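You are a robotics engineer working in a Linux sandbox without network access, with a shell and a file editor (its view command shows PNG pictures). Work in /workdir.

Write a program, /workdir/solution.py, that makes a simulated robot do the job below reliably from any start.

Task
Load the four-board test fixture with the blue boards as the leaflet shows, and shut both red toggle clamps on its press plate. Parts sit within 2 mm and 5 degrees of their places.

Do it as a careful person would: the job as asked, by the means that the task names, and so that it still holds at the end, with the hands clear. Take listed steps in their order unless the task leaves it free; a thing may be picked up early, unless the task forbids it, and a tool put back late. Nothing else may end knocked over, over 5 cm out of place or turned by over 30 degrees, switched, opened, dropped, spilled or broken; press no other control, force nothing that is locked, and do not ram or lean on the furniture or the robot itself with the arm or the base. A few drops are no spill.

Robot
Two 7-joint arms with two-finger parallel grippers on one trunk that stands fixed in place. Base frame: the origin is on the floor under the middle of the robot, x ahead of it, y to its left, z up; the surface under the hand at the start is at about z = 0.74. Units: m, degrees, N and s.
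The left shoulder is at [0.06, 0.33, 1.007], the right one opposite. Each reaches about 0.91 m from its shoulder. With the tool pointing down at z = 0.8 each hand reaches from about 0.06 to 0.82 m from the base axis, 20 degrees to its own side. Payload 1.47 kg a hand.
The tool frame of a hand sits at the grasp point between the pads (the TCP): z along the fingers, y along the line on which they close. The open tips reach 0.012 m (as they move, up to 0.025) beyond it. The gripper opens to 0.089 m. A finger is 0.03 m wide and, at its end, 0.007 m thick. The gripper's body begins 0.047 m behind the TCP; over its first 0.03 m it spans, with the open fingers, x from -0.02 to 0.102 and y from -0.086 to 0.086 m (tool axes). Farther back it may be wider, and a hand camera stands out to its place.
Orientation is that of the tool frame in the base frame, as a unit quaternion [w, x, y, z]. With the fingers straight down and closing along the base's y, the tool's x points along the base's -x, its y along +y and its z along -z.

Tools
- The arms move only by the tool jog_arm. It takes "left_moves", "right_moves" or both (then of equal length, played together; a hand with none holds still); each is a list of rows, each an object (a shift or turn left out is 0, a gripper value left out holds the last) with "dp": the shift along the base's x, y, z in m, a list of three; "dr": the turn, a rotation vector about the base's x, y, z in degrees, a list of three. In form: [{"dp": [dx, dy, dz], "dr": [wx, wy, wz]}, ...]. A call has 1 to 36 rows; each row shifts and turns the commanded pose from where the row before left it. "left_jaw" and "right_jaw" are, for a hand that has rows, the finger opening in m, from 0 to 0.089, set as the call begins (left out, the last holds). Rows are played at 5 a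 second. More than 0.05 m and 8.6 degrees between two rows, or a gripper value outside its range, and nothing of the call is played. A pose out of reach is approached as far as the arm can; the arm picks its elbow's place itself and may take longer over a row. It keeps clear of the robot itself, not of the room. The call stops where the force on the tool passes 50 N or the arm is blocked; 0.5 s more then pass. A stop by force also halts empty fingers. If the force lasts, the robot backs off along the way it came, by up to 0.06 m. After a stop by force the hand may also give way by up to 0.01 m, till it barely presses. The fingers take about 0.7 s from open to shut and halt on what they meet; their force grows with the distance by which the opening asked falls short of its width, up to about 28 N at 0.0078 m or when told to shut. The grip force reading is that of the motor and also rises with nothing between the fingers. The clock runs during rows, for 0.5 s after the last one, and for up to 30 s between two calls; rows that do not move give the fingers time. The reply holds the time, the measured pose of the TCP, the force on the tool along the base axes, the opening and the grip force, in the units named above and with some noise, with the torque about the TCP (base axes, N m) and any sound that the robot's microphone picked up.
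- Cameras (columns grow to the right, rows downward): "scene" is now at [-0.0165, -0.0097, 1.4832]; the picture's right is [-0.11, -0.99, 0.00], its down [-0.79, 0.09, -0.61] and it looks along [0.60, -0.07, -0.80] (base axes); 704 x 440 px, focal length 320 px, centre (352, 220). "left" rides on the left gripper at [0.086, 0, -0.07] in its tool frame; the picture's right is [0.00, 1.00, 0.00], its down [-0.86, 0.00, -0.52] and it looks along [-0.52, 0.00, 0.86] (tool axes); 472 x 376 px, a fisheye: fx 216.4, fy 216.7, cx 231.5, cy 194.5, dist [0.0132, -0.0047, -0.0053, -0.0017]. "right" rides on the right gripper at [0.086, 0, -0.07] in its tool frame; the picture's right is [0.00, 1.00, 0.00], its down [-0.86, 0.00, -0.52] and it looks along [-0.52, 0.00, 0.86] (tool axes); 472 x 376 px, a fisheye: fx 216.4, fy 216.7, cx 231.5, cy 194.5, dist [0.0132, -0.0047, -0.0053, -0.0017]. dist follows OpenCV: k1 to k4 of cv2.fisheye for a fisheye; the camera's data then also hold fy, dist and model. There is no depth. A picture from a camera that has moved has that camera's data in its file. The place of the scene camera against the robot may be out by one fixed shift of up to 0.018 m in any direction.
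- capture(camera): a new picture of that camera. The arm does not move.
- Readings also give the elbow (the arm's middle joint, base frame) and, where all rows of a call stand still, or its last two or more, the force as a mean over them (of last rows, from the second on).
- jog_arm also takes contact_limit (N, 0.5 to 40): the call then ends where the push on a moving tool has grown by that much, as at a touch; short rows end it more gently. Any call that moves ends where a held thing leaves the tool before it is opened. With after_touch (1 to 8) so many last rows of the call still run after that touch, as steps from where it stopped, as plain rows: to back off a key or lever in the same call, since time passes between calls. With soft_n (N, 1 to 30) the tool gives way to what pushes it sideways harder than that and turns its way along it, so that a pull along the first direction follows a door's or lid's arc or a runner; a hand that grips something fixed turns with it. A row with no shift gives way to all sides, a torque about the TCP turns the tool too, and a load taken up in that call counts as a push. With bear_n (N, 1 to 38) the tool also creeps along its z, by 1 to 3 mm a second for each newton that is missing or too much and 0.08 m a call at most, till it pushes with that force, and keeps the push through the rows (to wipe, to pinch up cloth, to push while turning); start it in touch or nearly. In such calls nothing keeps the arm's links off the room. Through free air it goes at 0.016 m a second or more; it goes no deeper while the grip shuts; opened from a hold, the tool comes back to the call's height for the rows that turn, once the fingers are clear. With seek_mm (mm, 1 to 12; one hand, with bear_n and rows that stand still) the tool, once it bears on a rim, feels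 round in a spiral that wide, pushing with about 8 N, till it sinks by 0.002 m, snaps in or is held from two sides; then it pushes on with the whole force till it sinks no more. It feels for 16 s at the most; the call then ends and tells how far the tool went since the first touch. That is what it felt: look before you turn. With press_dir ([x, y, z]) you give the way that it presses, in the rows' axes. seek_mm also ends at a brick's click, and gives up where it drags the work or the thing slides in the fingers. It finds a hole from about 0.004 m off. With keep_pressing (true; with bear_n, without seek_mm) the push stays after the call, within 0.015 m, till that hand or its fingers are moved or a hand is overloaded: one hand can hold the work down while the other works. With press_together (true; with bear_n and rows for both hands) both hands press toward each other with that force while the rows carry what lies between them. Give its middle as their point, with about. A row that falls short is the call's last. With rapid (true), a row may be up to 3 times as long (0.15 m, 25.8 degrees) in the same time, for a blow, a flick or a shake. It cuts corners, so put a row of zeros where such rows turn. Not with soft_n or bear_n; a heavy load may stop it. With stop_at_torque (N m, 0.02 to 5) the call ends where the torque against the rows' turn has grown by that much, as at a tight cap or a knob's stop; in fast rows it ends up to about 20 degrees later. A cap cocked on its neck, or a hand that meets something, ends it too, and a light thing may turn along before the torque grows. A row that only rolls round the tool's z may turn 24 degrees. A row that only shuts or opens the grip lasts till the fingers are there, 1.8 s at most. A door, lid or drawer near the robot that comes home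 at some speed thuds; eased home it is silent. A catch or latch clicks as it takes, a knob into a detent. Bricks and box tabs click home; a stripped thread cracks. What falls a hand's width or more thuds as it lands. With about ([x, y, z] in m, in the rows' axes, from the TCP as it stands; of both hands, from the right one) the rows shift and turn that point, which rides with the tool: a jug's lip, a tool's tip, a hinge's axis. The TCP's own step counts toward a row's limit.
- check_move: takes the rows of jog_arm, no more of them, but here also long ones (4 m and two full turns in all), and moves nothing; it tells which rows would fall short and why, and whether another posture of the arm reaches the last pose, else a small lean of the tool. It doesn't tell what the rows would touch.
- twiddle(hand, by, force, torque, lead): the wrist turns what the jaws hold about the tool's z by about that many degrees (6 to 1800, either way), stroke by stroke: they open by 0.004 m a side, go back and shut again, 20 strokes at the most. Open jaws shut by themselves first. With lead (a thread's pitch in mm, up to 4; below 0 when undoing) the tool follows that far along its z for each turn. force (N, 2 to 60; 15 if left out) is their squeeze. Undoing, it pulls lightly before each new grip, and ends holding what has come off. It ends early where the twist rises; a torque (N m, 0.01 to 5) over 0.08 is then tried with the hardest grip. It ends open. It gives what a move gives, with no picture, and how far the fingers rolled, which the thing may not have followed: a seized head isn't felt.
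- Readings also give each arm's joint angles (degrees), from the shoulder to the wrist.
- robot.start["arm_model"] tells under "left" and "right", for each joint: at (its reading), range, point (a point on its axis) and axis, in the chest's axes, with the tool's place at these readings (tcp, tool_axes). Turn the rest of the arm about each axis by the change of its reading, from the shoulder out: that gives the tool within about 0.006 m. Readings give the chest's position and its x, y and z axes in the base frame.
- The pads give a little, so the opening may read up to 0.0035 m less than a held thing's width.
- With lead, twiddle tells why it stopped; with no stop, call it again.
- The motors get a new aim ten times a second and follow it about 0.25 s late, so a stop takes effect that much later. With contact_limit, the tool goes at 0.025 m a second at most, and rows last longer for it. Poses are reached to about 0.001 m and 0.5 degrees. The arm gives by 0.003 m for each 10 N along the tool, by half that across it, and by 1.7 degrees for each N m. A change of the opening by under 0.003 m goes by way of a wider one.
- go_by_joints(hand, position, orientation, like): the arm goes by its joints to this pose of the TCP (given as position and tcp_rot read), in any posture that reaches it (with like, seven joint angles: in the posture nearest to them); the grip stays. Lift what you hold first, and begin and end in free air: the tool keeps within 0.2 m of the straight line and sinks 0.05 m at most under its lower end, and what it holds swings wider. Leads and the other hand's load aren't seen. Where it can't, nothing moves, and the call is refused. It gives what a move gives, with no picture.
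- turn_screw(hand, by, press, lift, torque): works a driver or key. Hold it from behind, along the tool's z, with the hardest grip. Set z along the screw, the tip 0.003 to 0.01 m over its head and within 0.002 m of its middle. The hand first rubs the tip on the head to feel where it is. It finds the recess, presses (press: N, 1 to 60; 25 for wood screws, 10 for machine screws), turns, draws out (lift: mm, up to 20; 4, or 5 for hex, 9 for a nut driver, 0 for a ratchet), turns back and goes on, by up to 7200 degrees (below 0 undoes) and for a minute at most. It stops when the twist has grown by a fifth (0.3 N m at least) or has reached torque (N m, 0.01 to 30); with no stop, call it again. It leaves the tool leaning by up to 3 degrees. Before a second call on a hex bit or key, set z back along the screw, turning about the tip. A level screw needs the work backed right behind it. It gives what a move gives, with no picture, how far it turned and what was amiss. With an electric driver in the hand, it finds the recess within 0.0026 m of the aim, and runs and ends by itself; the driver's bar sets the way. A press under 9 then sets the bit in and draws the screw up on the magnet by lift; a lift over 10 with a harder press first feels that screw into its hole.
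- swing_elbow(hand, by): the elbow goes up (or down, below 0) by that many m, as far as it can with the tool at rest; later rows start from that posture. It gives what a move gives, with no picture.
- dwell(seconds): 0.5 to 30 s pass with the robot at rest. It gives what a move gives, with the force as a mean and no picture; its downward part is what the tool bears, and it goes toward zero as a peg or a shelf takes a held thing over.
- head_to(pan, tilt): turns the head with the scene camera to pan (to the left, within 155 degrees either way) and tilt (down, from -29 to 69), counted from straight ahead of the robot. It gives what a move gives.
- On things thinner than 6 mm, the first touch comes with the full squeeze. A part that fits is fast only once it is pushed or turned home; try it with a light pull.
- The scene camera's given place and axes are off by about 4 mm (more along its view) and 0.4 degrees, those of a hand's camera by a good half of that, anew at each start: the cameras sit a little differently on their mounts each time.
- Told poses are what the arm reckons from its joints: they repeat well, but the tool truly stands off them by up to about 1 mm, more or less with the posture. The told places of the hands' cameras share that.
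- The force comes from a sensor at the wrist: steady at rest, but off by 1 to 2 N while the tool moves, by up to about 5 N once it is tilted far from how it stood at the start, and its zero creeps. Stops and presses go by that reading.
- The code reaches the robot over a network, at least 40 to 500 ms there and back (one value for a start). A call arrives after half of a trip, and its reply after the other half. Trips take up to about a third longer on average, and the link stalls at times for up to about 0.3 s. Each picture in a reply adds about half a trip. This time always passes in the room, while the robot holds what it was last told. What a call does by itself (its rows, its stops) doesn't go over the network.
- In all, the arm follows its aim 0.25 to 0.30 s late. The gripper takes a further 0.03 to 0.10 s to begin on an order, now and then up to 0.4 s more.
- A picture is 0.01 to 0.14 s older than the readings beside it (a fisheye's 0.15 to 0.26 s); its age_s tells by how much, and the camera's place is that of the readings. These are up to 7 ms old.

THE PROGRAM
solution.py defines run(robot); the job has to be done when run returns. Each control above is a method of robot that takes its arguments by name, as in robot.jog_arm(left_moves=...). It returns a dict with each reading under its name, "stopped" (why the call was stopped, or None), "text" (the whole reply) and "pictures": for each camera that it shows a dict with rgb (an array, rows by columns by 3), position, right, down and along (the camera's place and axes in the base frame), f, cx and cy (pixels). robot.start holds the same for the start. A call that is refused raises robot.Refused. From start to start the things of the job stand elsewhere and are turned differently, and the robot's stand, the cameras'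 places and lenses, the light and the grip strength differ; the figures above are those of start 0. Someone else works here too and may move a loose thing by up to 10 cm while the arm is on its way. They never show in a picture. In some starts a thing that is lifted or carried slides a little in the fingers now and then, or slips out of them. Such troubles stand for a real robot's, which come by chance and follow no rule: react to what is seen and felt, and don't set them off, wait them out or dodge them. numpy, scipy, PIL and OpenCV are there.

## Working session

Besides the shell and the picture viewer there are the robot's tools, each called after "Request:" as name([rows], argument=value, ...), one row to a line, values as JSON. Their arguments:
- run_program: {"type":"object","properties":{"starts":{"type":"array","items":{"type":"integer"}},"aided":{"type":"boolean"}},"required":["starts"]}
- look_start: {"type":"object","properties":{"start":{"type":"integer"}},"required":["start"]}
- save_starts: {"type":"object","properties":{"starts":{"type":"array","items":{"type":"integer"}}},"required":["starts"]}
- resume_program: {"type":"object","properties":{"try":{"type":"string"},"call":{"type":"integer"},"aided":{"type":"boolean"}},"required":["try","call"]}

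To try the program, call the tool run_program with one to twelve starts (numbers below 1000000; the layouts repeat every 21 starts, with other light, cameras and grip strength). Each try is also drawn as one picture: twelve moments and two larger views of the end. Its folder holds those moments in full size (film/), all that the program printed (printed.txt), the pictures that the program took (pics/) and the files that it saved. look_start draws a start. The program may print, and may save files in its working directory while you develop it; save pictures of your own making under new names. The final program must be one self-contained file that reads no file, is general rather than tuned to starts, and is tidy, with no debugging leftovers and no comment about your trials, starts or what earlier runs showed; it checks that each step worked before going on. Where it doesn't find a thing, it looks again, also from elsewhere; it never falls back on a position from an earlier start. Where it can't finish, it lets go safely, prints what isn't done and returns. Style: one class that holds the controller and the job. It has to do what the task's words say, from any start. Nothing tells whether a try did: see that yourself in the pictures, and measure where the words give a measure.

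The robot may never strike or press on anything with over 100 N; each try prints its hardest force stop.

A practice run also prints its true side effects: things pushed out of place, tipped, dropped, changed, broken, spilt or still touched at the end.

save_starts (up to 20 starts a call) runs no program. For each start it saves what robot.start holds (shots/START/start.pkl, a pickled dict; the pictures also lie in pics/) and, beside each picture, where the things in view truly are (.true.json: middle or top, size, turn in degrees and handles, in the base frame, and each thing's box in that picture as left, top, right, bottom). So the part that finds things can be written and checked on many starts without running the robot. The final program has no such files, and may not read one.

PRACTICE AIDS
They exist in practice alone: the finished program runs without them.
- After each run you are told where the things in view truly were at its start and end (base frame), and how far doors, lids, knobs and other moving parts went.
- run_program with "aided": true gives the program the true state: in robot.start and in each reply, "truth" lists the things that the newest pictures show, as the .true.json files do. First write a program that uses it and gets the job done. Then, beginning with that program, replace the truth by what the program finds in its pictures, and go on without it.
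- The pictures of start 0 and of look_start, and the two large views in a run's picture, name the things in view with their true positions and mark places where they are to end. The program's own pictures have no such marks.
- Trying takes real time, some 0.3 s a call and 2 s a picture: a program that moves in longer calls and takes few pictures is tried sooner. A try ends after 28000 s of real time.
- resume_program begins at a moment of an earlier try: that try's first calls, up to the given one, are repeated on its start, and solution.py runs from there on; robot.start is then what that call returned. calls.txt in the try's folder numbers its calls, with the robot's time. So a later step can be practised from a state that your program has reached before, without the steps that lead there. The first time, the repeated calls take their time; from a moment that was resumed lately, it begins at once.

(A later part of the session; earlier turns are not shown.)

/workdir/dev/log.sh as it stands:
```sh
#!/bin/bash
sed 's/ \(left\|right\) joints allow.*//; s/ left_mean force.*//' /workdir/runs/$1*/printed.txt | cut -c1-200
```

```bash
cd /workdir && sed -n 331,800p src/f_job.py
```

```text
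            way, spare = way_out(option.take, gripper(option.grasp.opening, load), room, HOVER,
                                 EXITS[:1] if thing.model is POST or thing.seat is not None else EXITS)
            option.above = shift(*way * HOVER) @ option.take
            option.cost += tightness(spare) + 0.3 * np.linalg.norm(way[:2])

    # ---- picking and placing

    def measure(self, thing, view, freedom, radius, turns=(0,)):
        """The thing's pose in the view, near where it is thought to be; None if it does not show there."""
        guesses = [thing.frame @ turn('z', angle) for angle in turns]
        found = settle(thing.model, guesses, [view], radius, freedom, self.screens(thing))
        return found.frame if found.quality > 0.5 and found.count > 20 else None

    def relocate(self, thing):
        """Measures a loose thing anew from close by."""
        view = self.capture()
        if thing.model is POST:
            holder = self.known(HOLDER)[0]
            frame = self.measure(holder, view, STANDING, 0.008)
            if frame is None:
                raise RuntimeError('the post holder does not show clearly')
            for post in self.known(POST):
                if post.seat is None:
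                    post.frame = frame @ inverse(holder.frame) @ post.frame
            holder.frame = frame
            return
        frame = self.measure(thing, view, LOOSE, 0.01, (-4, 0, 4, 176, 180, 184))
        if frame is None:
            self.lose(thing, thing.frame[:3, 3])
            self.spot(view, [thing.model])
            raise RuntimeError(f'the {thing.model.name} is no longer where it was')
        lowest = (frame @ solid(thing.model.bulk).points)[2].min()
        thing.frame = shift(z=max(0, self.fixture[2, 3] - FIXTURE_HEIGHT - lowest)) @ frame

    def pick(self, thing, plan):
        """Goes over the thing and takes it up; False if it lies too differently for the plan."""
        self.use(plan.hand)
        self.travel(plan.above, plan.grasp.opening)
        self.relocate(thing)
        take = thing.frame @ inverse(plan.in_hand)
        above = take @ inverse(plan.take) @ plan.above
        if (gap(take, plan.take)[0] > 0.012 or gap(take, plan.take)[1] > 8
                or clearance(take, gripper(plan.grasp.opening), self.room(self.hand, [thing])) < 0.0005):
            return False
        if self.move(blend(take, above, 0.75), take, step=0.005, contact_limit=6):
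            if gap(self.tool(), take)[0] > 0.004:
                self.move(above)
                raise RuntimeError(f'the fingers met something on the way to the {thing.model.name}')
            self.move(shift(z=0.0015) @ self.tool())
        self.set_jaw(0)
        if not -0.0045 < self.width() - plan.grasp.width < 0.002:
            self.set_jaw(plan.grasp.opening)
            self.move(above)
            raise RuntimeError(f'the fingers missed the {thing.model.name}')
        thing.in_hand = inverse(self.tool()) @ thing.frame
        thing.in_hand[1, 3] = plan.in_hand[1, 3]
        thing.grasp, thing.seat, self.held = plan.grasp, None, thing
        if self.move(above, step=0.01):
            raise RuntimeError(f'the {thing.model.name} is stuck')
        return True

    def look_at_held(self):
        """A picture, and from it how the held thing sits in the fingers."""
        thing, view = self.held, self.capture()
        if thing.model is POST:
            found = fit(POST, thing.frame, [view], (0.0003, 0.0003, 0.003, 0.3, 0.3, 0.01))
            return view
        frame = self.measure(thing, view, IN_HAND, 0.006, (-3, 0, 3))
        if frame is not None:
            thing.frame, thing.in_hand = frame, inverse(self.tool()) @ frame
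        return view

    def seat_frame(self, model, seat, view):
        """The pose of a seat as this view shows it; the boards' seats go with the nest."""
        if model is BOARD:
            nest = self.known(NEST)[0]
            base, found = nest.frame, fit(NEST, nest.frame, [view], FIXED, blockers=self.screens(nest))
        else:
            base, found = self.fixture, fit(FIXTURE, self.fixture, [view], FIXED, blockers=self.screens())
        return (found.frame if found.quality > 0.5 and found.count > 40 else base) @ model.seats[seat]

    def tool_for(self, goal):
        """The tool's pose that brings the held thing to this pose; a post may stand turned any way."""
        if self.held.model is POST:
            goal = goal @ turn('z', heading(inverse(goal) @ self.tool() @ self.held.in_hand))
        return goal @ inverse(self.held.in_hand)

    def place(self, thing, plan, seat):
        """Lines the held thing up over its seat, lowers it home, lets go and checks how it sits."""
        model = thing.model
        self.travel(plan.before @ plan.in_hand @ inverse(thing.in_hand))
        for attempt, (x, y) in enumerate(TRIALS):
            goal = self.seat_frame(model, seat, self.look_at_held())
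            way = [self.tool_for(goal @ shift(x, y) @ shift(*offset)) for offset in model.entry[attempt > 0:]]
            if self.move(*way[model.entry[0][1] == 0 and len(way) > 1:], step=0.005, contact_limit=8):
                raise RuntimeError(f'the {model.name} met something on its way in')
            self.move(self.tool_for(goal @ shift(x, y, -0.0005)), step=0.003, contact_limit=6)
            self.look_at_held()
            if thing.frame[2, 3] - goal[2, 3] < 0.0025:
                break
            self.move(way[-1], step=0.01)
        else:
            raise RuntimeError(f'the {model.name} does not go home')
        self.release()
        view = self.capture()
        goal = self.seat_frame(model, seat, view)
        if model is POST:
            thing.frame = goal
            fit(POST, thing.frame, [view], (0.001, 0.001, 0.003, 1, 1, 0.01), blockers=self.screens(thing))
        else:
            frame = self.measure(thing, view, IN_HAND, 0.004)
            if frame is not None:
                thing.frame = frame
            if frame is None or gap(frame, goal)[0] > 0.002 or gap(frame, goal)[1] > 2.5:
                raise RuntimeError(f'the {model.name} does not sit right')
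        thing.seat = seat

    def release(self):
        """Opens the fingers a little and lifts them off."""
        thing, self.held = self.held, None
        thing.frame = self.tool() @ thing.in_hand
        self.set_jaw(thing.grasp.opening)
        self.move(shift(z=HOVER) @ self.aims[self.hand], step=0.015)

    def free_spots(self, thing):
        """Poses on the bench where the thing would lie clear of everything, the nearest first."""
        room = solid(self.obstacles([thing])[1:])
        body = solid(placed(shift(), thing.model.bulk, 0.02), wire=True)
        spots = [self.fixture @ shift(x, y, -FIXTURE_HEIGHT) @ turn('z', angle) for x in np.arange(-0.48, 0.43, 0.06)
                 for y in np.arange(-0.3, 0.01, 0.06) for angle in range(0, 360, 45)]
        spots.sort(key=lambda spot: gap(spot, thing.frame)[0] + gap(spot, thing.frame)[1] / 1500)
        return [spot for spot in spots if clearance(spot, body, room) > 0]

    def lay(self, spot):
        """Lays the held thing on this spot of the bench."""
        self.travel(self.tool_for(shift(z=0.02) @ spot))
        self.look_at_held()
        self.move(self.tool_for(shift(z=-0.001) @ spot), step=0.003, contact_limit=5)
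        self.release()

    def shift_nearer(self, thing, goals):
        """Lays a thing that no single grasp can bring to its seat on a spot from where one can."""
        model, was, spots = thing.model, thing.frame, []
        for spot in self.free_spots(thing)[:400:3]:
            thing.frame = spot
            onward = self.plan(thing, goals, model.entry)
            if onward and onward.cost < 2.5:
                spots.append(spot)
            if len(spots) == 12:
                break
        thing.frame = was
        for _ in range(3):
            plan = spots and self.plan(thing, spots, [(0, 0, 0.02)])
            if plan and self.pick(thing, plan):
                return self.lay(spots[plan.goal])
        raise RuntimeError(f'there is no way to grasp the {model.name}')

    def install(self, model):
        """Brings one more part of this kind to a free seat."""
        self.search(HOLDER if model is POST else model)
        free = [k for k in range(len(model.seats)) if all(thing.seat != k for thing in self.known(model))]
        goals = [self.fixture @ model.seats[k] for k in free]
        loose = [thing for thing in self.known(model) if thing.seat is None]
        if not loose:
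            raise RuntimeError(f'no {model.name} was found')
        for _ in range(3):
            plans = [plan for plan in (self.plan(thing, goals, model.entry) for thing in loose) if plan]
            if not plans:
                return self.shift_nearer(loose[0], goals)
            plan = min(plans, key=lambda plan: plan.cost)
            if self.pick(plan.thing, plan):
                return self.place(plan.thing, plan, free[plan.goal])
            loose = [plan.thing]
        raise RuntimeError(f'the {model.name} cannot be grasped')

    def recover(self):
        """Frees the working hand after a step that failed."""
        if self.held:
            for spot in self.free_spots(self.held)[:200]:
                tool = self.tool_for(spot)
                if (np.isfinite(solve(self.arms[self.hand], [tool])[1][0])
                        and clearance(tool, gripper(self.held.grasp.opening), self.room(self.hand)) > 0.005):
                    return self.lay(spot)

    def load(self, model):
        for _ in range(model.count + 6):
            if sum(thing.seat is not None for thing in self.known(model)) == model.count:
                return
            try:
                self.install(model)
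            except RuntimeError as trouble:
                print(trouble)
                self.recover()
        raise RuntimeError(f'not every {model.name} is in its place')

    # ---- the clamps

    def lever_angle(self, side, view):
        """How far open the view shows the clamp's lever; None if it does not show."""
        fits = [fit(LEVER, self.fixture @ lever_frame(side, angle), [view], (0.001, 0.001, 0.001, 1, 8, 0.01))
                for angle in range(0, 70, 6)]
        best = max(fits, key=lambda found: found.count)
        axis = (inverse(self.fixture @ lever_frame(side, 0)) @ best.frame)[:3, 2]
        return np.degrees(np.arctan2(axis[0], axis[2])) if best.count >= 12 else None

    def shut(self, side):
        """Takes the clamp's lever between the fingers and swings it upright about its pivot."""
        angles = np.linspace(self.levers[side], -1.5, 24)
        options = []
        for hand in HANDS:
            room = self.room(hand, lever=side)
            for grasp in LEVER.grasps:
                tools = [self.fixture @ lever_frame(side, angle) @ grasp.tool for angle in angles]
                strain = solve(self.arms[hand], tools[::23] + [tools[0] @ shift(z=-HOVER), tools[-1] @ shift(z=-HOVER)])[1]
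                cost = strain.max() + tightness(clearance(tools[0], gripper(grasp.opening), room))
                options.append((cost + sum((180 - lean(t)) ** 2 for t in tools[::23]) / 4000, hand, grasp, tools))
        cost, hand, grasp, tools = min(options, key=lambda option: option[0])
        if not np.isfinite(cost):
            raise RuntimeError('a clamp is out of reach')
        self.use(hand)
        self.travel(tools[0] @ shift(z=-HOVER), grasp.opening)
        view = self.capture()
        print('lever', self.lever_angle(side, view))
        if self.move(tools[0], step=0.005, contact_limit=6):
            raise RuntimeError('the fingers met something on the way to a clamp')
        self.set_jaw(0)
        for k in range(1, 24, 4):
            self.play(tools[k:k + 4])
        self.capture()
        self.set_jaw(grasp.opening)
        self.move(self.tool() @ shift(z=-HOVER), step=0.015)
        self.levers[side] = 0
        print('lever', self.lever_angle(side, self.capture()))

    # ---- the job

    def survey(self):
        for hand in HANDS:
            self.reset_posture(hand)
        self.find_fixture()
        for hand, models in (('left', [NEST]), ('right', [HOLDER, PLATE, BOARD])):
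            for view in self.calibrate(hand):
                self.spot(view, (BOARD, NEST, PLATE, HOLDER))
            for model in models:
                self.search(model)
        for holder in self.known(HOLDER):
            self.things += [SimpleNamespace(model=POST, frame=holder.frame @ shift(side * 0.025, 0, SOCKET_FLOOR), seat=None)
                            for side in SIDES]

    def run(self):
        self.survey()
        for model in (POST, NEST, BOARD, PLATE):
            self.load(model)
        for side in SIDES:
            self.shut(side)
        self.use(None)


def run(robot):
    FixtureLoader(robot).run()
```

Request:
run_program(starts=[0])

```text
start 0: the program ran to its end; ended at 310 s after 166 calls; force stops 0; side effects: none; picture: runs/008_start0/film.png
truly, at the start (base frame, m): guide post middle [0.758, -0.325, 0.78], turned 90.0 degrees; guide post middle [0.758, -0.375, 0.78], turned 90.0 degrees; probe nest middle [0.572, 0.298, 0.752], turned 142.0 degrees; timer board middle [0.369, -0.109, 0.749], turned -90.0 degrees; timer board middle [0.356, -0.209, 0.749], turned -170.0 degrees; timer board middle [0.349, -0.004, 0.749], turned 110.0 degrees; timer board middle [0.474, -0.047, 0.757], turned -132.0 degrees; press plate middle [0.579, -0.439, 0.772], turned -96.0 degrees; first clamp bar middle [0.638, 0.088, 0.871], turned to 88.0 degrees (shut 0.0, open 88.0); first toggle clamp middle [0.638, 0.127, 0.854], turned to 58.0 degrees (shut 0.0, open 58.0); second clamp bar middle [0.638, -0.188, 0.871], turned to 88.0 degrees (shut 0.0, open 88.0); second toggle clamp middle [0.638, -0.227, 0.854], turned to 58.0 degrees (shut 0.0, open 58.0)
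truly, at the end (base frame, m): guide post middle [0.691, 0.056, 0.801], turned 149.0 degrees; guide post middle [0.69, -0.156, 0.8], turned 45.0 degrees; probe nest middle [0.638, -0.05, 0.794], turned -90.0 degrees; timer board middle [0.607, -0.102, 0.802], turned -90.0 degrees; timer board middle [0.669, -0.102, 0.802], turned -90.0 degrees; timer board middle [0.607, 0.002, 0.802], turned -90.0 degrees; timer board middle [0.668, 0.002, 0.802], turned -90.0 degrees; press plate middle [0.639, -0.05, 0.819], turned -90.0 degrees; second toggle clamp middle [0.638, -0.185, 0.877], turned to -0.0 degrees (shut 0.0, open 58.0); second clamp bar middle [0.638, -0.163, 0.835], turned to 0.0 degrees (shut 0.0, open 88.0); first toggle clamp middle [0.638, 0.085, 0.877], turned to -0.0 degrees (shut 0.0, open 58.0)
truly, parts that move: first clamp bar turns from 0 (shut) to 88 (open) degrees: 88 at the start, 0 to 88 on the way, 0 at the end; first toggle clamp turns from 0 (shut) to 58 (open) degrees: 58 at the start, -0 to 58 on the way, -0 at the end; second clamp bar turns from 0 (shut) to 88 (open) degrees: 88 at the start, 0 to 88 on the way, 0 at the end; second toggle clamp turns from 0 (shut) to 58 (open) degrees: 58 at the start, -0 to 58 on the way, -0 at the end
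  #149 t283.3 jog l r15 {'left_jaw': 0.089} -> [ 336.1  348.8 1057.8] w88.8 F[0.3, 0.2, -0.2] j[ 31 -45 -24 136 -16  87  14]
      off [-3.9 -1.2 -2.2] [-0.5 -0.2 -0.3]
  #150 t284.8 go_ l r0 {'hand': 'left'} -> [ 340.2  350.2 1059.7] w88.8 F[0.3, 0.1, -0.4] j[ -4 -39   0 135   0  84  -4]
  #151 t288.9 jog r r17 {'right_jaw': 0.032} -> [ 636.7 -276.2  916.5] w32.4 F[-0.6, -1.4, -0.4] j[   0   25   -5   95   33   67 -110]
      off [-0.7  0.2 -0.2] [-0.   0.4  0. ]
  #152 picture v46 right
lever 63.33789043382044
  #153 t291.6 jog r r10 {'contact_limit': 6} -> [ 636.9 -255.5  877. ] w32.4 F[-0.3, -1.2, -0.4] j[   1   28   -4   98   35   61 -111]
      off [-0.5 -0.2  0.1] [-0.  -0.   0.1]
  #154 t293.0 jog r r2 {'right_jaw': 0} -> [ 637.8 -255.6  877.4] w14.4 F[3.2, -0.6, -0.6] j[   1   28   -4   98   35   61 -111]
      off [ 0.6 -0.3  0.4] [-0.  -0.3 -0.1]
  #155 t294.4 jog r r4 {} -> [ 637.8 -246.1  888.3] w14.4 F[3.6, -1.5, -1.2] j[   8   26   -6   98   24   58 -101]
      off [ 0.4 -0.9 -0.3] [ 0.2 -0.2 -0.2]
  #156 t295.8 jog r r4 {} -> [ 637.9 -234.   898.5] w14.4 F[2.7, -2.3, -0.3] j[ 15  25  -9  96  13  59 -90]
      off [ 0.5 -0.8  0.3] [-0.2 -0.1 -0.1]
  #157 t297.1 jog r r4 {} -> [ 637.7 -220.5  906.3] w14.4 F[2.7, -1.9, 0.4] j[ 21  26 -11  92   2  62 -80]
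      off [ 0.2 -0.9  0.7] [-0.  -0.  -0.2]
  #158 t298.5 jog r r4 {} -> [ 637.9 -205.3  911.4] w14.4 F[2.6, -1.5, 1.9] j[ 27  30 -13  87  -7  68 -72]
      off [ 0.4 -0.4  1.1] [-0.2  0.1 -0. ]
  #159 t299.9 jog r r4 {} -> [ 637.9 -189.7  913.9] w14.4 F[6.2, -0.7, 1.1] j[ 33  34 -15  80 -14  75 -65]
      off [ 0.4 -0.   1.5] [-0.   0.  -0.2]
  #160 t301.1 jog r r3 {} -> [ 637.8 -179.5  913.7] w14.4 F[4.8, -3.7, 2.7] j[ 36  39 -16  75 -19  81 -62] heard=click
      off [ 0.2 -1.4  1.6] [-0.2 -0.1 -0.1]
  #161 picture v47 right
  #162 t302.8 jog r r2 {'right_jaw': 0.032} -> [ 637.8 -179.5  913.7] w31.6 F[0.3, -0.4, -0.5] j[ 36  39 -16  75 -19  81 -62]
      off [ 0.2 -1.   1.1] [-0.2 -0.1 -0.1]
  #163 t304.4 jog r r5 {} -> [ 636.4 -154.2  951. ] w31.6 F[0.3, -0.2, -0.5] j[ 37  41 -16  66 -18  89 -63]
      off [-1.4  1.6 -1. ] [0.1 0.3 0. ]
  #164 picture v48 right
lever 7.5910982543871235
  #165 t308.7 jog r r18 {'right_jaw': 0.089} -> [ 338.9 -347.5 1058.6] w88.4 F[0.1, -0.4, -0.4] j[ 26 -43 -20 135 -13  86  11]
      off [-1.1  2.5 -1.4] [0.3 0.  0.3]
  #166 t310.1 go_ r r0 {'hand': 'right'} -> [ 339.9 -350.3 1060.1] w88.4 F[-0.2, -0.3, -0.3] j[ -4 -39   0 135   0  84  -4]
cpu 21.094847286
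```

View /workdir/runs/008_start0/film.png

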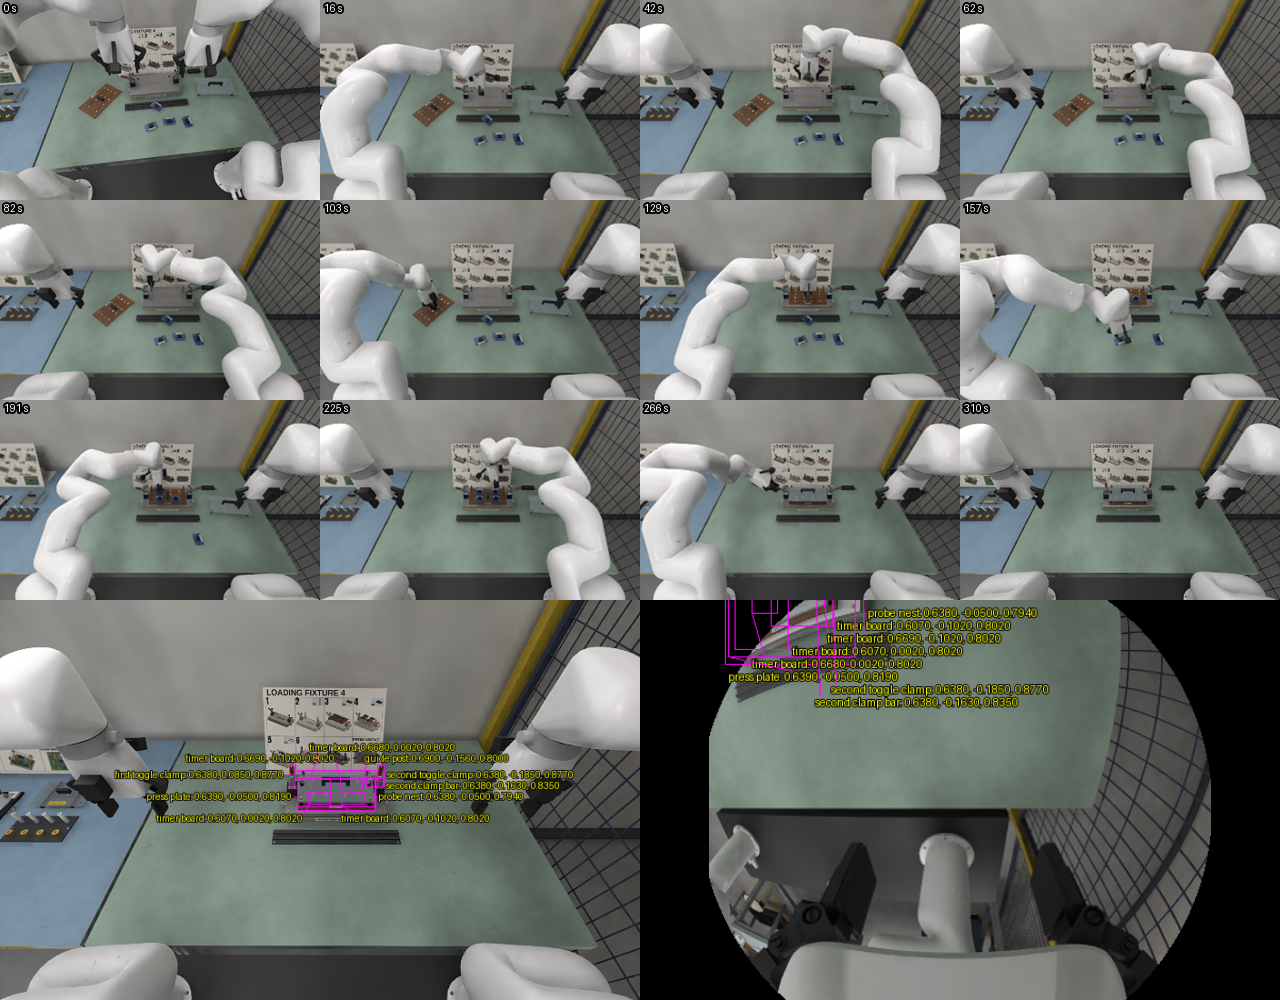

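```bash
cd /workdir && cp solution.py dev/sol_008.py && dev/log.sh 008 | grep -v '^      off' | cut -c1-170 | head -230
```

```text
  #1 t3.5 go_ l r0 {'hand': 'left'} -> [ 340.1  350.5 1060. ] w88.8 F[0.0, -0.1, 0.3] j[ -4 -39   0 136   0  84  -4]
  #2 t6.9 go_ r r0 {'hand': 'right'} -> [ 340.3 -349.9 1059.6] w88.8 F[0.0, -0.4, -0.6] j[ -4 -39   0 136   0  84  -4]
  #3 t8.0 hea l r0 {'pan': 0, 'tilt': 48} -> [ 340.2  350.4 1060. ] w88.8 F[-0.2, 0.0, 0.0] j[ -4 -39   0 136   0  84  -4]
  #4 picture v1 scene
      fit fixture v[1] q0.47 n188 [655.9 -47.4 783.2] yaw -90.13 lean 0.28 moved [ 0.4 -3.6  1.2] [ 0.3 -0.1  0.3]
      fit fixture v[1] q0.08 n30 [795.9 -32.  782.1] yaw -51.37 lean 0.01 moved [ -5.3 -18.9   0.1] [-0.   0.   0.6]
      fit fixture v[1] q0.14 n50 [718.4 123.3 782.4] yaw -31.00 lean 0.04 moved [17.  25.1  0.4] [-0.  -0.  -0.2]
== calibrate left (call 4)
  #5 t12.3 jog l r16 {'left_jaw': 0.089} -> [614.6 -23.5 952.3] w88.8 F[-0.3, 0.0, -0.1] j[ 16  28  21  88 -12  51  38]
  #6 picture v2 left
      fit fixture v[2] q0.97 n404 [636.9 -49.7 782.6] yaw -90.02 lean 0.17 moved [  2.3 -19.   -0.5] [-0.1 -0.   0.1]
  #7 t16.0 jog l r14 {'left_jaw': 0.089} -> [611.8 -12.2 894.1] w88.8 F[-0.2, -0.1, 0.1] j[  3  33  35  95 -25  44 -46]
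  #8 picture v3 left
  #9 t19.6 jog l r14 {'left_jaw': 0.089} -> [611.7 -28.2 935.7] w88.8 F[-0.1, -0.1, -0.3] j[  -6   39   52   88  -38   55 -129]
  #10 picture v4 left
      fit fixture v[2, 3, 4] q0.97 n1182 [637.8 -50.9 782. ] yaw -90.13 lean 0.00 moved [1.2 0.9 0. ] [-0.  -0.  -0.1]
      mount [ 1.04 -1.35  0.31] [-0.05 -0.01  0.07]
      fit board v[2] q0.67 n114 [349.2  -4.3 740. ] yaw 109.92 lean 2.21 moved [12.1  4.9 -0. ] [ 2.2  0.  -0.1]
      fit board v[2] q0.73 n141 [471.3 -47.9 742.2] yaw -132.87 lean 7.19 moved [20.4  0.5  2.2] [ 4.7  5.4 -3.1]
      fit board v[2] q0.74 n138 [ 369.8 -109.1  741. ] yaw -89.32 lean 1.16 moved [20.1 -0.2  1. ] [-1.1 -0.5  0.7]
      fit probe nest v[2] q0.96 n342 [572.7 295.8 740.5] yaw 142.15 lean 0.08 moved [ 0.9 -4.1  0.5] [ 0.1 -0.  -1.9]
      fit press plate v[2] q0.71 n208 [ 578.2 -439.9  739.9] yaw -96.12 lean 0.16 moved [-0.2  1.2 -0.1] [-0.1 -0.1 -0.1]
      fit post holder v[2] q1.00 n56 [ 757.5 -353.4  739.9] yaw 90.13 lean 0.05 moved [-27.4  -0.5  -0.1] [-0.  -0.   0.1]
== search probe nest (call 10)
== calibrate right (call 10)
  #11 t29.6 jog l r27 {'left_jaw': 0.089} -> [ 339.3  348.3 1060.9] w88.8 F[0.0, -0.1, -0.4] j[-52 -49  31 134  23  91 -31]
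  #12 t31.4 go_ l r0 {'hand': 'left'} -> [ 339.8  350.5 1060.2] w88.8 F[-0.2, 0.0, -0.4] j[ -4 -39   0 136   0  84  -4]
  #13 t34.8 jog r r14 {'right_jaw': 0.089} -> [593.9 -70.1 951.9] w88.8 F[0.0, -0.3, -0.6] j[  8  15  20 107  -7  44  35]
  #14 picture v5 right
      fit fixture v[5] q1.00 n419 [637.7 -48.3 779.6] yaw -90.02 lean 0.14 moved [-2.6 -0.2 -2.4] [ 0.  -0.1  0.1]
  #15 t38.5 jog r r14 {'right_jaw': 0.089} -> [608.5 -83.1 895. ] w88.8 F[-0.5, -0.2, -0.1] j[ -4  22  30 108 -17  38 -50]
  #16 picture v6 right
  #17 t42.5 jog r r16 {'right_jaw': 0.089} -> [646.4 -49.3 939.9] w88.8 F[0.0, -0.7, 0.0] j[   1   45   42   66  -28   79 -137]
  #18 picture v7 right
      fit fixture v[5, 6, 7] q0.97 n1192 [637.  -50.1 782. ] yaw -89.67 lean 0.00 moved [ 1.9 -0.7  0. ] [ 0.  -0.   0.3]
      mount [ 0.36  0.32 -2.39] [-0.23  0.28 -0.29]
      fit board v[6] q0.66 n78 [ 357.6 -210.3  741.2] yaw 10.32 lean 4.24 moved [-13.5  -5.    1.2] [-4.2 -0.3  0.3]
== search post holder (call 18)
== search press plate (call 18)
== search board (call 18)
== install guide post (call 18)
== search post holder (call 18)
    plan guide post at [ 759.3 -376.7  743.8] yaw 90.58 lean 0.05: right cost 0.37 tilt -12 w 0.01 goal 1 0.6s
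    plan guide post at [ 758.8 -326.7  743.9] yaw 90.58 lean 0.05: right cost 0.37 tilt -12 w 0.01 goal 1 0.6s
== pick guide post (call 18)
  #19 t48.4 jog r r14 {'right_jaw': 0.026} -> [ 757.5 -375.5  860.1] w25.6 F[0.1, 0.2, -0.2] j[ -15   50   24   66  -32   64 -107]
  #20 picture v8 right
      fit post holder v[8] q0.89 n51 [ 757.5 -350.9  739.8] yaw 90.45 lean 0.05 moved [ 0.8  1.5 -0.1] [ 0.  -0.  -0.1]
  #21 t51.5 jog r r12 {'contact_limit': 6} -> [ 756.1 -374.4  815.3] w25.6 F[0.1, -0.2, -0.1] j[ -15   53   23   68  -33   59 -105]
  #22 t52.7 jog r r2 {'right_jaw': 0} -> [ 756.1 -374.3  815.3] w10.0 F[-0.1, 0.2, 0.2] j[ -15   53   23   68  -33   59 -105]
  #23 t54.5 jog r r6 {} -> [ 756.7 -374.1  859.8] w10.0 F[0.0, -0.4, -0.5] j[ -15   50   24   66  -32   64 -107]
== place guide post (call 23)
  #24 t58.1 jog r r15 {} -> [ 690.  -154.6  865.3] w10.0 F[0.5, -0.2, -0.8] j[  8  51  20  59 -25  80 -47]
  #25 picture v9 right
      fit guide post v[9] q0.43 n27 [ 689.5 -156.8  794.4] yaw 45.40 lean 0.06 moved [-0.   0.1  0.6] [-0. -0. -0.]
      fit fixture v[9] q0.90 n223 [636.  -50.3 782.6] yaw -89.55 lean 0.02 moved [ 0.2 -1.   0.6] [-0.   0.   0.1]
  #26 t59.4 jog r r3 {'contact_limit': 8} -> [ 689.2 -154.3  858.2] w10.0 F[0.1, -0.5, -0.9] j[  8  51  20  60 -25  79 -47]
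  #27 t61.8 jog r r9 {'contact_limit': 6} -> [ 689.9 -154.4  835.4] w10.0 F[0.3, -0.3, -0.5] j[  8  52  19  62 -26  76 -46]
  #28 picture v10 right
      fit guide post v[10] q0.18 n12 [ 689.3 -156.8  762.6] yaw 45.39 lean 0.18 moved [-0.   0.  -1.2] [-0. -0. -0.]
== release (call 28)
  #29 t63.1 jog r r2 {'right_jaw': 0.026} -> [ 689.9 -154.4  835.4] w25.6 F[0.2, -0.3, -0.2] j[  8  52  19  62 -26  76 -46]
  #30 t64.7 jog r r5 {} -> [ 689.6 -153.7  881.1] w25.6 F[-0.2, -0.2, -0.2] j[  9  50  19  58 -25  82 -48]
  #31 picture v11 right
      fit fixture v[11] q0.95 n235 [635.9 -50.3 782.3] yaw -89.54 lean 0.01 moved [ 0.2 -1.1  0.3] [-0.   0.   0.1]
      fit guide post v[11] q0.65 n40 [ 688.7 -155.8  763.4] yaw -89.54 lean 0.19 moved [-0.1 -0.1 -1.4] [ 0.1 -0.2  0. ]
== install guide post (call 31)
== search post holder (call 31)
    plan guide post at [ 757.3 -325.9  743.8] yaw 90.45 lean 0.05: right cost 0.73 tilt 12 w 0.01 goal 0 0.3s
== pick guide post (call 31)
  #32 t70.7 jog r r25 {'right_jaw': 0.026} -> [ 756.  -324.5  859.1] w25.6 F[0.3, 0.2, -0.5] j[ 6 48 -4 67 -9 60 67]
  #33 picture v12 right
      fit post holder v[12] q0.88 n52 [ 757.5 -349.2  739.7] yaw 90.33 lean 0.05 moved [ 1.6 -0.  -0. ] [-0.  -0.  -0.1]
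  #34 t73.8 jog r r12 {'contact_limit': 6} -> [ 756.3 -322.6  814.9] w25.6 F[0.0, -0.2, 0.0] j[ 6 51 -4 68 -9 56 68]
  #35 t75.0 jog r r2 {'right_jaw': 0} -> [ 756.3 -322.6  814.9] w10.0 F[0.1, 0.4, -0.1] j[ 6 51 -4 68 -9 56 68]
  #36 t76.8 jog r r6 {} -> [ 756.2 -322.6  859.5] w10.0 F[0.3, -0.1, -0.4] j[ 6 48 -4 66 -9 61 67]
== place guide post (call 36)
  #37 t81.0 jog r r18 {} -> [686.7  56.3 865.7] w10.0 F[-0.6, 0.1, -0.6] j[ 28  55  12  54 -18  62  41]
  #38 picture v13 right
      fit guide post v[13] q0.77 n30 [688.6  56.4 794.3] yaw 150.11 lean 0.21 moved [ 0.   0.  -0.2] [ 0. -0. -0.]
      fit fixture v[13] q0.94 n315 [638.4 -50.  782.7] yaw -89.59 lean 0.08 moved [-0.1  1.4  0.7] [-0.  -0.1  0.1]
  #39 t82.3 jog r r3 {'contact_limit': 8} -> [687.9  56.3 856.8] w10.0 F[-0.4, 0.3, -0.8] j[ 28  56  11  54 -18  61  41]
  #40 t84.0 jog r r9 {'contact_limit': 6} -> [687.3  56.5 850.7] w10.0 F[-0.8, -0.1, -0.4] j[ 28  56  11  55 -18  60  41] STOP stopped in row 6 (right hand): the force on
  #41 picture v14 right
      fit guide post v[14] q0.70 n26 [689.2  56.6 780.9] yaw 150.11 lean 0.22 moved [0.  0.1 1.3] [-0. -0. -0.]
  #42 t85.1 jog r r2 {} -> [687.9  56.1 858.6] w10.0 F[0.1, -0.1, -1.0] j[ 28  56  11  54 -18  62  41]
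  #43 picture v15 right
      fit guide post v[15] q0.47 n18 [690.   55.6 787. ] yaw 150.16 lean 0.46 moved [ 0.  -0.1 -0.4] [ 0.  0. -0.]
      fit fixture v[15] q0.94 n299 [637.9 -50.  782.6] yaw -89.64 lean 0.08 moved [-0.2  1.   0.6] [-0.  -0.1  0. ]
  #44 t86.2 jog r r2 {'contact_limit': 8} -> [687.9  56.2 858.5] w10.0 F[-0.2, -0.1, -1.2] j[ 28  56  11  54 -18  62  41]
  #45 t88.6 jog r r9 {'contact_limit': 6} -> [687.3  56.8 835.9] w10.0 F[-0.9, -0.1, -0.6] j[ 28  57  11  55 -19  59  42]
  #46 picture v16 right
      fit guide post v[16] q0.32 n13 [689.4  56.2 764.2] yaw 150.16 lean 0.40 moved [-0.   0.  -0.5] [-0. -0.  0.]
== release (call 46)
  #47 t89.8 jog r r2 {'right_jaw': 0.026} -> [687.3  56.8 835.8] w25.6 F[-0.3, -0.2, -0.5] j[ 28  57  11  55 -19  59  42]
  #48 t91.4 jog r r5 {} -> [687.4  56.9 881.4] w25.6 F[-0.4, -0.2, -0.6] j[ 28  55  11  51 -18  65  40]
  #49 picture v17 right
      fit fixture v[17] q0.94 n303 [637.8 -50.4 782.7] yaw -89.61 lean 0.05 moved [0.2 0.8 0.7] [-0.  -0.   0.1]
      fit guide post v[17] q0.88 n56 [688.9  56.1 765. ] yaw -89.61 lean 0.11 moved [-0.1 -0.2 -0.2] [ 0.1  0.1 -0. ]
== install probe nest (call 49)
== search probe nest (call 49)
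    plan probe nest at [569.1 296.  740.5] yaw 142.60 lean 0.08: left cost 0.89 tilt -5 w 0.011 goal 0 0.3s
== pick probe nest (call 49)
  #50 t96.7 jog r r21 {'right_jaw': 0.089} -> [ 339.7 -349.5 1060.3] w88.8 F[-0.3, -0.3, -0.5] j[  2 -39  -5 135  -3  84  -1]
  #51 t100.1 jog l r14 {'left_jaw': 0.022} -> [569.5 296.4 820.1] w21.6 F[0.2, -0.2, -0.2] j[ -5  21   8 115   2  47  53]
  #52 picture v18 left
      fit probe nest v[18] q0.92 n326 [572.3 297.  740.1] yaw 142.24 lean 0.07 moved [ 1.1 -0.6 -0.4] [-0.1  0.1  0.1]
  #53 t103.4 jog l r12 {'contact_limit': 6} -> [573.1 297.2 775.5] w21.6 F[0.2, -0.2, -0.1] j[ -4  27   7 115   1  41  54]
  #54 t104.6 jog l r2 {'left_jaw': 0} -> [572.9 297.1 775.5] w12.0 F[0.1, 0.0, -0.5] j[ -4  27   7 115   1  41  53]
  #55 t106.4 jog l r6 {} -> [572.7 297.6 820.5] w12.0 F[0.2, -0.2, -3.5] j[ -4  21   7 114   2  47  53]
== place probe nest (call 55)
  #56 t114.2 jog l r36 {} -> [408.9 -26.8 875.7] w12.0 F[-0.1, 0.1, -3.8] j[  19   11   29  122  -12   46 -110]
  #57 t116.6 jog l r9 {} -> [526.4 -49.4 878.3] w12.0 F[0.2, -0.3, -3.5] j[  18   30   26   96  -20   55 -128]
  #58 picture v19 left
      fit probe nest v[19] q0.83 n251 [526.4 -49.  842.7] yaw -89.95 lean 0.18 moved [-0.4 -0.6 -0.2] [-0.1 -0.  -0.3]
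      fit fixture v[19] q0.31 n4 [637.9 -50.7 782. ] yaw -90.11 lean 0.00 moved [-0.2  0.  -0. ] [-0. -0.  0.]
  #59 t122.4 jog l r25 {'contact_limit': 8} -> [637.5 -50.4 879. ] w12.0 F[0.2, -0.1, -3.7] j[  21   49   23   63  -22   68 -136]
  #60 t127.7 jog l r22 {'contact_limit': 6} -> [638.2 -50.4 817.4] w12.0 F[0.4, 0.0, -3.1] j[  21   53   22   67  -23   60 -135] STOP stopped in row 22 (left hand): the f
  #61 picture v20 left
      fit probe nest v[20] q0.86 n234 [638.2 -50.4 781.6] yaw -90.02 lean 0.06 moved [ 0.4  0.  -0.2] [-0.  -0.1 -0.1]
== release (call 61)
  #62 t129.1 jog l r2 {'left_jaw': 0.022} -> [638.1 -50.4 817.5] w21.6 F[0.3, 0.0, -0.4] j[  21   53   22   67  -23   60 -135]
  #63 t130.7 jog l r5 {} -> [638.  -50.2 862.6] w21.6 F[0.3, -0.1, -0.2] j[  21   50   23   64  -22   66 -136]
  #64 picture v21 left
      fit fixture v[21] q0.77 n83 [638.2 -50.2 781.9] yaw -90.16 lean 0.02 moved [-0.7  0.3 -0.1] [-0. -0. -0.]
      fit probe nest v[21] q0.93 n302 [638.2 -50.3 781.6] yaw -89.96 lean 0.10 moved [-0.1 -0.  -0. ] [-0.1  0.   0.1]
== install board (call 64)
== search board (call 64)
    plan board at [349.2  -4.3 740. ] yaw 109.92 lean 2.21: left cost 0.45 tilt 0 w 0.0238 goal 2 1.0s
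    plan board at [471.3 -47.9 742.2] yaw -132.87 lean 7.19: left cost 0.47 tilt 7 w 0.016 goal 0 0.9s
    plan board at [ 369.8 -109.1  741. ] yaw -89.32 lean 1.16: left cost 0.05 tilt -7 w 0.0238 goal 3 0.4s
    plan board at [ 357.2 -208.8  741.2] yaw 9.86 lean 4.24: right cost 1.05 tilt -14 w 0.016 goal 0 0.8s
== pick board (call 64)
  #65 t136.8 jog l r12 {'left_jaw': 0.036} -> [ 369.7 -108.6  822.2] w35.6 F[0.3, -0.2, -0.3] j[  28   24   30  115  -24   42 -106]
  #66 picture v22 left
      fit board v[22] q0.86 n147 [ 369.9 -109.7  738.8] yaw -89.96 lean 0.85 moved [ 0.6  0.2 -2.1] [ 0.2  0.5 -0.6]
  #67 t140.0 jog l r12 {'contact_limit': 6} -> [ 368.4 -110.2  776.7] w35.6 F[0.3, -0.1, -0.3] j[  31   30   26  115  -30   38 -102]
  #68 t141.2 jog l r2 {'left_jaw': 0} -> [ 368.4 -110.2  776.9] w24.0 F[0.3, 0.0, 0.2] j[  31   30   26  115  -30   38 -102]
  #69 t143.0 jog l r6 {} -> [ 369.7 -109.9  821.8] w24.0 F[0.5, 0.0, -0.5] j[  29   25   30  114  -25   43 -106]
== place board (call 69)
  #70 t145.8 jog l r11 {} -> [ 605.1 -103.1  850.1] w24.0 F[0.4, 0.0, -0.5] j[  26   51   24   65  -26   63 -128]
  #71 picture v23 left
      fit board v[23] q0.71 n87 [ 607.3 -102.7  813.2] yaw -89.86 lean 1.94 moved [-0.3  0.1 -0.4] [2.  0.1 0.1]
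      fit probe nest v[23] q0.76 n205 [638.  -50.7 781.5] yaw -90.02 lean 0.11 moved [ 0.4 -0.3 -0.1] [-0.  -0.  -0.1]
  #72 t147.1 jog l r3 {'contact_limit': 8} -> [ 605.8 -102.4  840.9] w24.0 F[0.1, -0.2, -0.6] j[  26   54   24   62  -25   65 -130]
  #73 t148.7 jog l r5 {'contact_limit': 6} -> [ 606.7 -102.7  830.2] w24.0 F[0.7, -0.1, 1.9] j[  25   54   24   64  -26   63 -130]
  #74 picture v24 left
      fit board v[24] q0.71 n87 [ 607.6 -102.6  793.5] yaw -90.41 lean 0.59 moved [ 0.1 -0.1  0.3] [ 0.4 -0.1 -0.1]
== release (call 74)
  #75 t150.5 jog l r2 {'left_jaw': 0.036} -> [ 606.7 -102.5  829.5] w36.0 F[0.5, -0.1, -0.2] j[  25   54   24   64  -26   63 -130]
  #76 t152.1 jog l r5 {} -> [ 606.3 -103.3  874.6] w36.0 F[0.2, -0.1, -0.5] j[  25   52   25   60  -24   68 -131]
  #77 picture v25 left
      fit probe nest v[25] q0.88 n227 [637.7 -50.5 781.5] yaw -90.10 lean 0.11 moved [ 0.1 -0.5 -0.1] [-0.   0.  -0.1]
      fit board v[25] q0.87 n148 [ 607.1 -102.5  792.6] yaw -90.53 lean 0.39 moved [-0.1 -0.6 -0.9] [-0.9  0.2 -0.1]
== install board (call 77)
== search board (call 77)
    plan board at [349.2  -4.3 740. ] yaw 109.92 lean 2.21: left cost 0.45 tilt 0 w 0.0238 goal 2 0.7s
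    plan board at [471.3 -47.9 742.2] yaw -132.87 lean 7.19: left cost 0.47 tilt 7 w 0.016 goal 0 0.7s
    plan board at [ 357.2 -208.8  741.2] yaw 9.86 lean 4.24: right cost 1.05 tilt -14 w 0.016 goal 0 0.7s
== pick board (call 77)
  #78 t157.2 jog l r12 {'left_jaw': 0.036} -> [350.   -4.5 819.1] w36.0 F[0.2, 0.0, -0.3] j[  16   11   33  133   -6   39 -107]
  #79 picture v26 left
      fit board v[26] q0.91 n168 [349.6  -4.3 739.3] yaw 109.34 lean 0.03 moved [-0.1 -0.3 -0.7] [-2.2 -0.  -0.6]
  #80 t160.4 jog l r12 {'contact_limit': 6} -> [349.5  -3.6 774.4] w36.0 F[0.3, 0.0, -0.2] j[  19   17   29  134  -16   32 -100]
  #81 t161.8 jog l r2 {'left_jaw': 0} -> [349.5  -3.6 774.6] w24.0 F[0.4, -0.1, 0.3] j[  19   17   29  134  -16   32 -100]
  #82 t163.6 jog l r6 {} -> [348.3  -5.1 819. ] w24.0 F[0.3, 0.2, -0.7] j[  16   10   33  134   -9   38 -105]
== place board (call 82)
  #83 t171.0 jog l r34 {} -> [607.1   1.3 847.3] w24.0 F[0.1, 0.1, -0.7] j[ 21  40  14  80 -11  60  37]
  #84 picture v27 left
      fit board v[27] q0.83 n72 [607.9   0.4 812.3] yaw -90.49 lean 0.97 moved [ 0.9  0.6 -0.4] [ 0.9  0.  -0. ]
      fit probe nest v[27] q0.91 n243 [637.1 -51.7 781.7] yaw -90.04 lean 0.14 moved [ 1.4 -1.1  0. ] [-0.  -0.  -0.1]
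  #85 t172.4 jog l r3 {'contact_limit': 8} -> [606.2   1.3 838.5] w24.0 F[0.2, 0.1, -0.4] j[ 21  42  14  80 -10  61  37]
  #86 t174.1 jog l r5 {'contact_limit': 6} -> [606.7   1.3 828.1] w24.0 F[0.3, -0.1, 0.0] j[ 21  43  14  80 -10  60  37] STOP stopped in row 5 (left hand): the force on t
  #87 picture v28 left
      fit board v[28] q0.85 n74 [607.    0.9 793.4] yaw -89.68 lean 1.65 moved [-0.4  0.3  0.3] [ 1.6 -0.9  0.4]
== release (call 87)
  #88 t175.6 jog l r2 {'left_jaw': 0.036} -> [606.8   1.3 828.1] w36.0 F[0.4, -0.1, -0.2] j[ 21  43  14  80 -10  60  37]
  #89 t177.2 jog l r5 {} -> [606.1   1.2 872.6] w36.0 F[0.2, 0.2, -0.3] j[21 40 14 78 -9 65 36]
  #90 picture v29 left
      fit probe nest v[29] q0.97 n248 [637.5 -51.4 781.8] yaw -90.07 lean 0.10 moved [ 1.  -0.7  0.2] [ 0.  -0.  -0.1]
      fit board v[29] q0.90 n174 [606.3   0.8 793.1] yaw -90.15 lean 0.20 moved [ 0.1 -0.7 -0.3] [-1.4  1.1 -0.5]
== install board (call 90)
== search board (call 90)
    plan board at [471.3 -47.9 742.2] yaw -132.87 lean 7.19: left cost 0.47 tilt -7 w 0.016 goal 0 0.5s
    plan board at [ 357.2 -208.8  741.2] yaw 9.86 lean 4.24: right cost 1.05 tilt -14 w 0.016 goal 0 0.5s
== pick board (call 90)
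  #91 t181.2 jog l r11 {'left_jaw': 0.028} -> [467.5 -47.2 823. ] w28.0 F[0.0, 0.0, -0.1] j[ 34  24   9 112  -3  40  91]
  #92 picture v30 left
      fit board v[30] q0.86 n163 [475.5 -48.7 747.1] yaw -132.53 lean 11.03 moved [-2.8  4.   4.3] [3.2 2.3 0.1]
  #93 t184.2 jog l r11 {'contact_limit': 6} -> [469.3 -47.6 783.9] w28.0 F[0.2, 0.2, -0.2] j[ 36  27   7 116  -8  30  95]
  #94 t185.6 jog l r2 {'left_jaw': 0} -> [469.3 -47.5 783.9] w16.0 F[0.3, 0.2, -0.1] j[ 36  27   7 116  -8  30  95]
  #95 t187.3 jog l r6 {} -> [466.5 -47.7 828.4] w16.0 F[0.3, 0.2, -0.4] j[ 36  22   8 116  -6  36  94]
== place board (call 95)
  #96 t190.8 jog l r14 {} -> [668.9   2.6 849.7] w16.0 F[0.2, 0.0, -0.4] j[ 26  50   0  64   7  64 113]
  #97 picture v31 left
      fit board v[31] q0.91 n88 [669.3   1.6 813.3] yaw -89.83 lean 0.87 moved [-0.5  0.4  0.3] [-0.6 -0.7  0.2]
      fit probe nest v[31] q0.88 n99 [638.1 -50.8 782.1] yaw -90.05 lean 0.13 moved [ 0.4 -0.2  0.5] [-0.  -0.  -0.1]
  #98 t192.2 jog l r3 {'contact_limit': 8} -> [667.9   2.1 840. ] w16.0 F[0.2, 0.1, -0.4] j[ 27  50   0  65   7  62 114]
  #99 t193.8 jog l r5 {'contact_limit': 6} -> [668.3   1.8 830.2] w16.0 F[-0.1, 0.2, 1.7] j[ 27  50   0  66   7  61 113]
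  #100 picture v32 left
      fit board v[32] q0.93 n89 [669.4   0.8 793.9] yaw -89.76 lean 0.38 moved [0.2 0.4 0.2] [ 0.3 -0.   0. ]
== release (call 100)
  #101 t195.1 jog l r2 {'left_jaw': 0.028} -> [668.1   1.8 829. ] w28.0 F[0.0, 0.3, -0.5] j[ 27  51  -1  65   7  61 114]
  #102 t196.7 jog l r5 {} -> [668.3   1.4 873.7] w28.0 F[0.2, 0.2, -0.1] j[ 27  48  -1  62   7  67 114]
  #103 picture v33 left
      fit probe nest v[33] q0.84 n126 [638. -51. 782.] yaw -90.03 lean 0.13 moved [ 0.7 -0.2  0.4] [-0.  -0.  -0.1]
      fit board v[33] q0.96 n186 [668.7   0.9 792.9] yaw -90.15 lean 0.17 moved [-0.2 -0.6 -1.1] [-0.3  0.3 -0.4]
== install board (call 103)
== search board (call 103)
    plan board at [ 357.2 -208.8  741.2] yaw 9.86 lean 4.24: right cost 1.05 tilt -14 w 0.016 goal 0 0.3s
== pick board (call 103)
  #104 t201.7 jog l r20 {'left_jaw': 0.089} -> [ 339.7  349.8 1059.3] w88.8 F[0.3, -0.1, -0.4] j[ 21 -42 -17 135 -11  85   9]
  #105 t203.0 go_ l r0 {'hand': 'left'} -> [ 340.3  349.6 1060.4] w88.8 F[-0.1, -0.1, -0.2] j[ -4 -39   0 135   0  84  -4]
  #106 t206.0 jog r r12 {'right_jaw': 0.028} -> [ 358.2 -205.   823.8] w27.6 F[0.2, -0.6, -0.2] j[ 12  -3  12 145   0  53  14]
  #107 picture v34 right
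      fit board v[34] q0.85 n164 [ 353.1 -209.3  738.8] yaw -169.58 lean 0.11 moved [ 4.3 -1.9 -2.3] [-4.3 -0.2  0.1]
    plan board at [ 353.1 -209.3  740.1] yaw -169.58 lean 0.11: right cost 0.63 tilt -14 w 0.016 goal 0 0.2s
== pick board (call 107)
  #108 t207.6 jog r r3 {'right_jaw': 0.028} -> [ 354.9 -208.4  822.8] w27.6 F[0.1, -0.5, -0.1] j[ 11  -4  10 146   4  51   7]
  #109 picture v35 right
      fit board v[35] q0.84 n162 [ 353.2 -208.8  738.6] yaw -169.58 lean 0.44 moved [-0.2 -0.5 -1.5] [-0.3 -0.1 -0. ]
  #110 t210.8 jog r r12 {'contact_limit': 6} -> [ 354.9 -208.3  777.8] w27.6 F[0.1, -0.5, -0.2] j[ 11   3  10 147   3  43   8]
  #111 t212.0 jog r r2 {'right_jaw': 0} -> [ 355.  -208.4  777.9] w16.0 F[0.0, -0.2, -0.2] j[ 11   3  10 148   4  43   7]
  #112 t213.8 jog r r6 {} -> [ 355.  -209.2  823.4] w16.0 F[0.2, -0.7, -0.7] j[ 10  -4  10 146   5  52   6]
== place board (call 112)
  #113 t219.5 jog r r25 {} -> [ 668.8 -101.   850.4] w16.0 F[0.5, -0.7, -0.8] j[ 18  49  12  65 -22  75 -56]
  #114 picture v36 right
      fit board v[36] q0.79 n84 [ 667.9 -101.8  812.1] yaw -89.61 lean 0.65 moved [-0.9 -0.9 -0.6] [-0.7  0.2  0.6]
      fit probe nest v[36] q0.88 n125 [636.4 -51.1 781.7] yaw -89.47 lean 0.13 moved [ 1.5 -1.   0.1] [-0.  0.  0.]
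  #115 t220.8 jog r r3 {'contact_limit': 8} -> [ 668.1 -102.   841.8] w16.0 F[-0.5, -0.2, -0.1] j[ 18  49  12  66 -23  73 -55]
```

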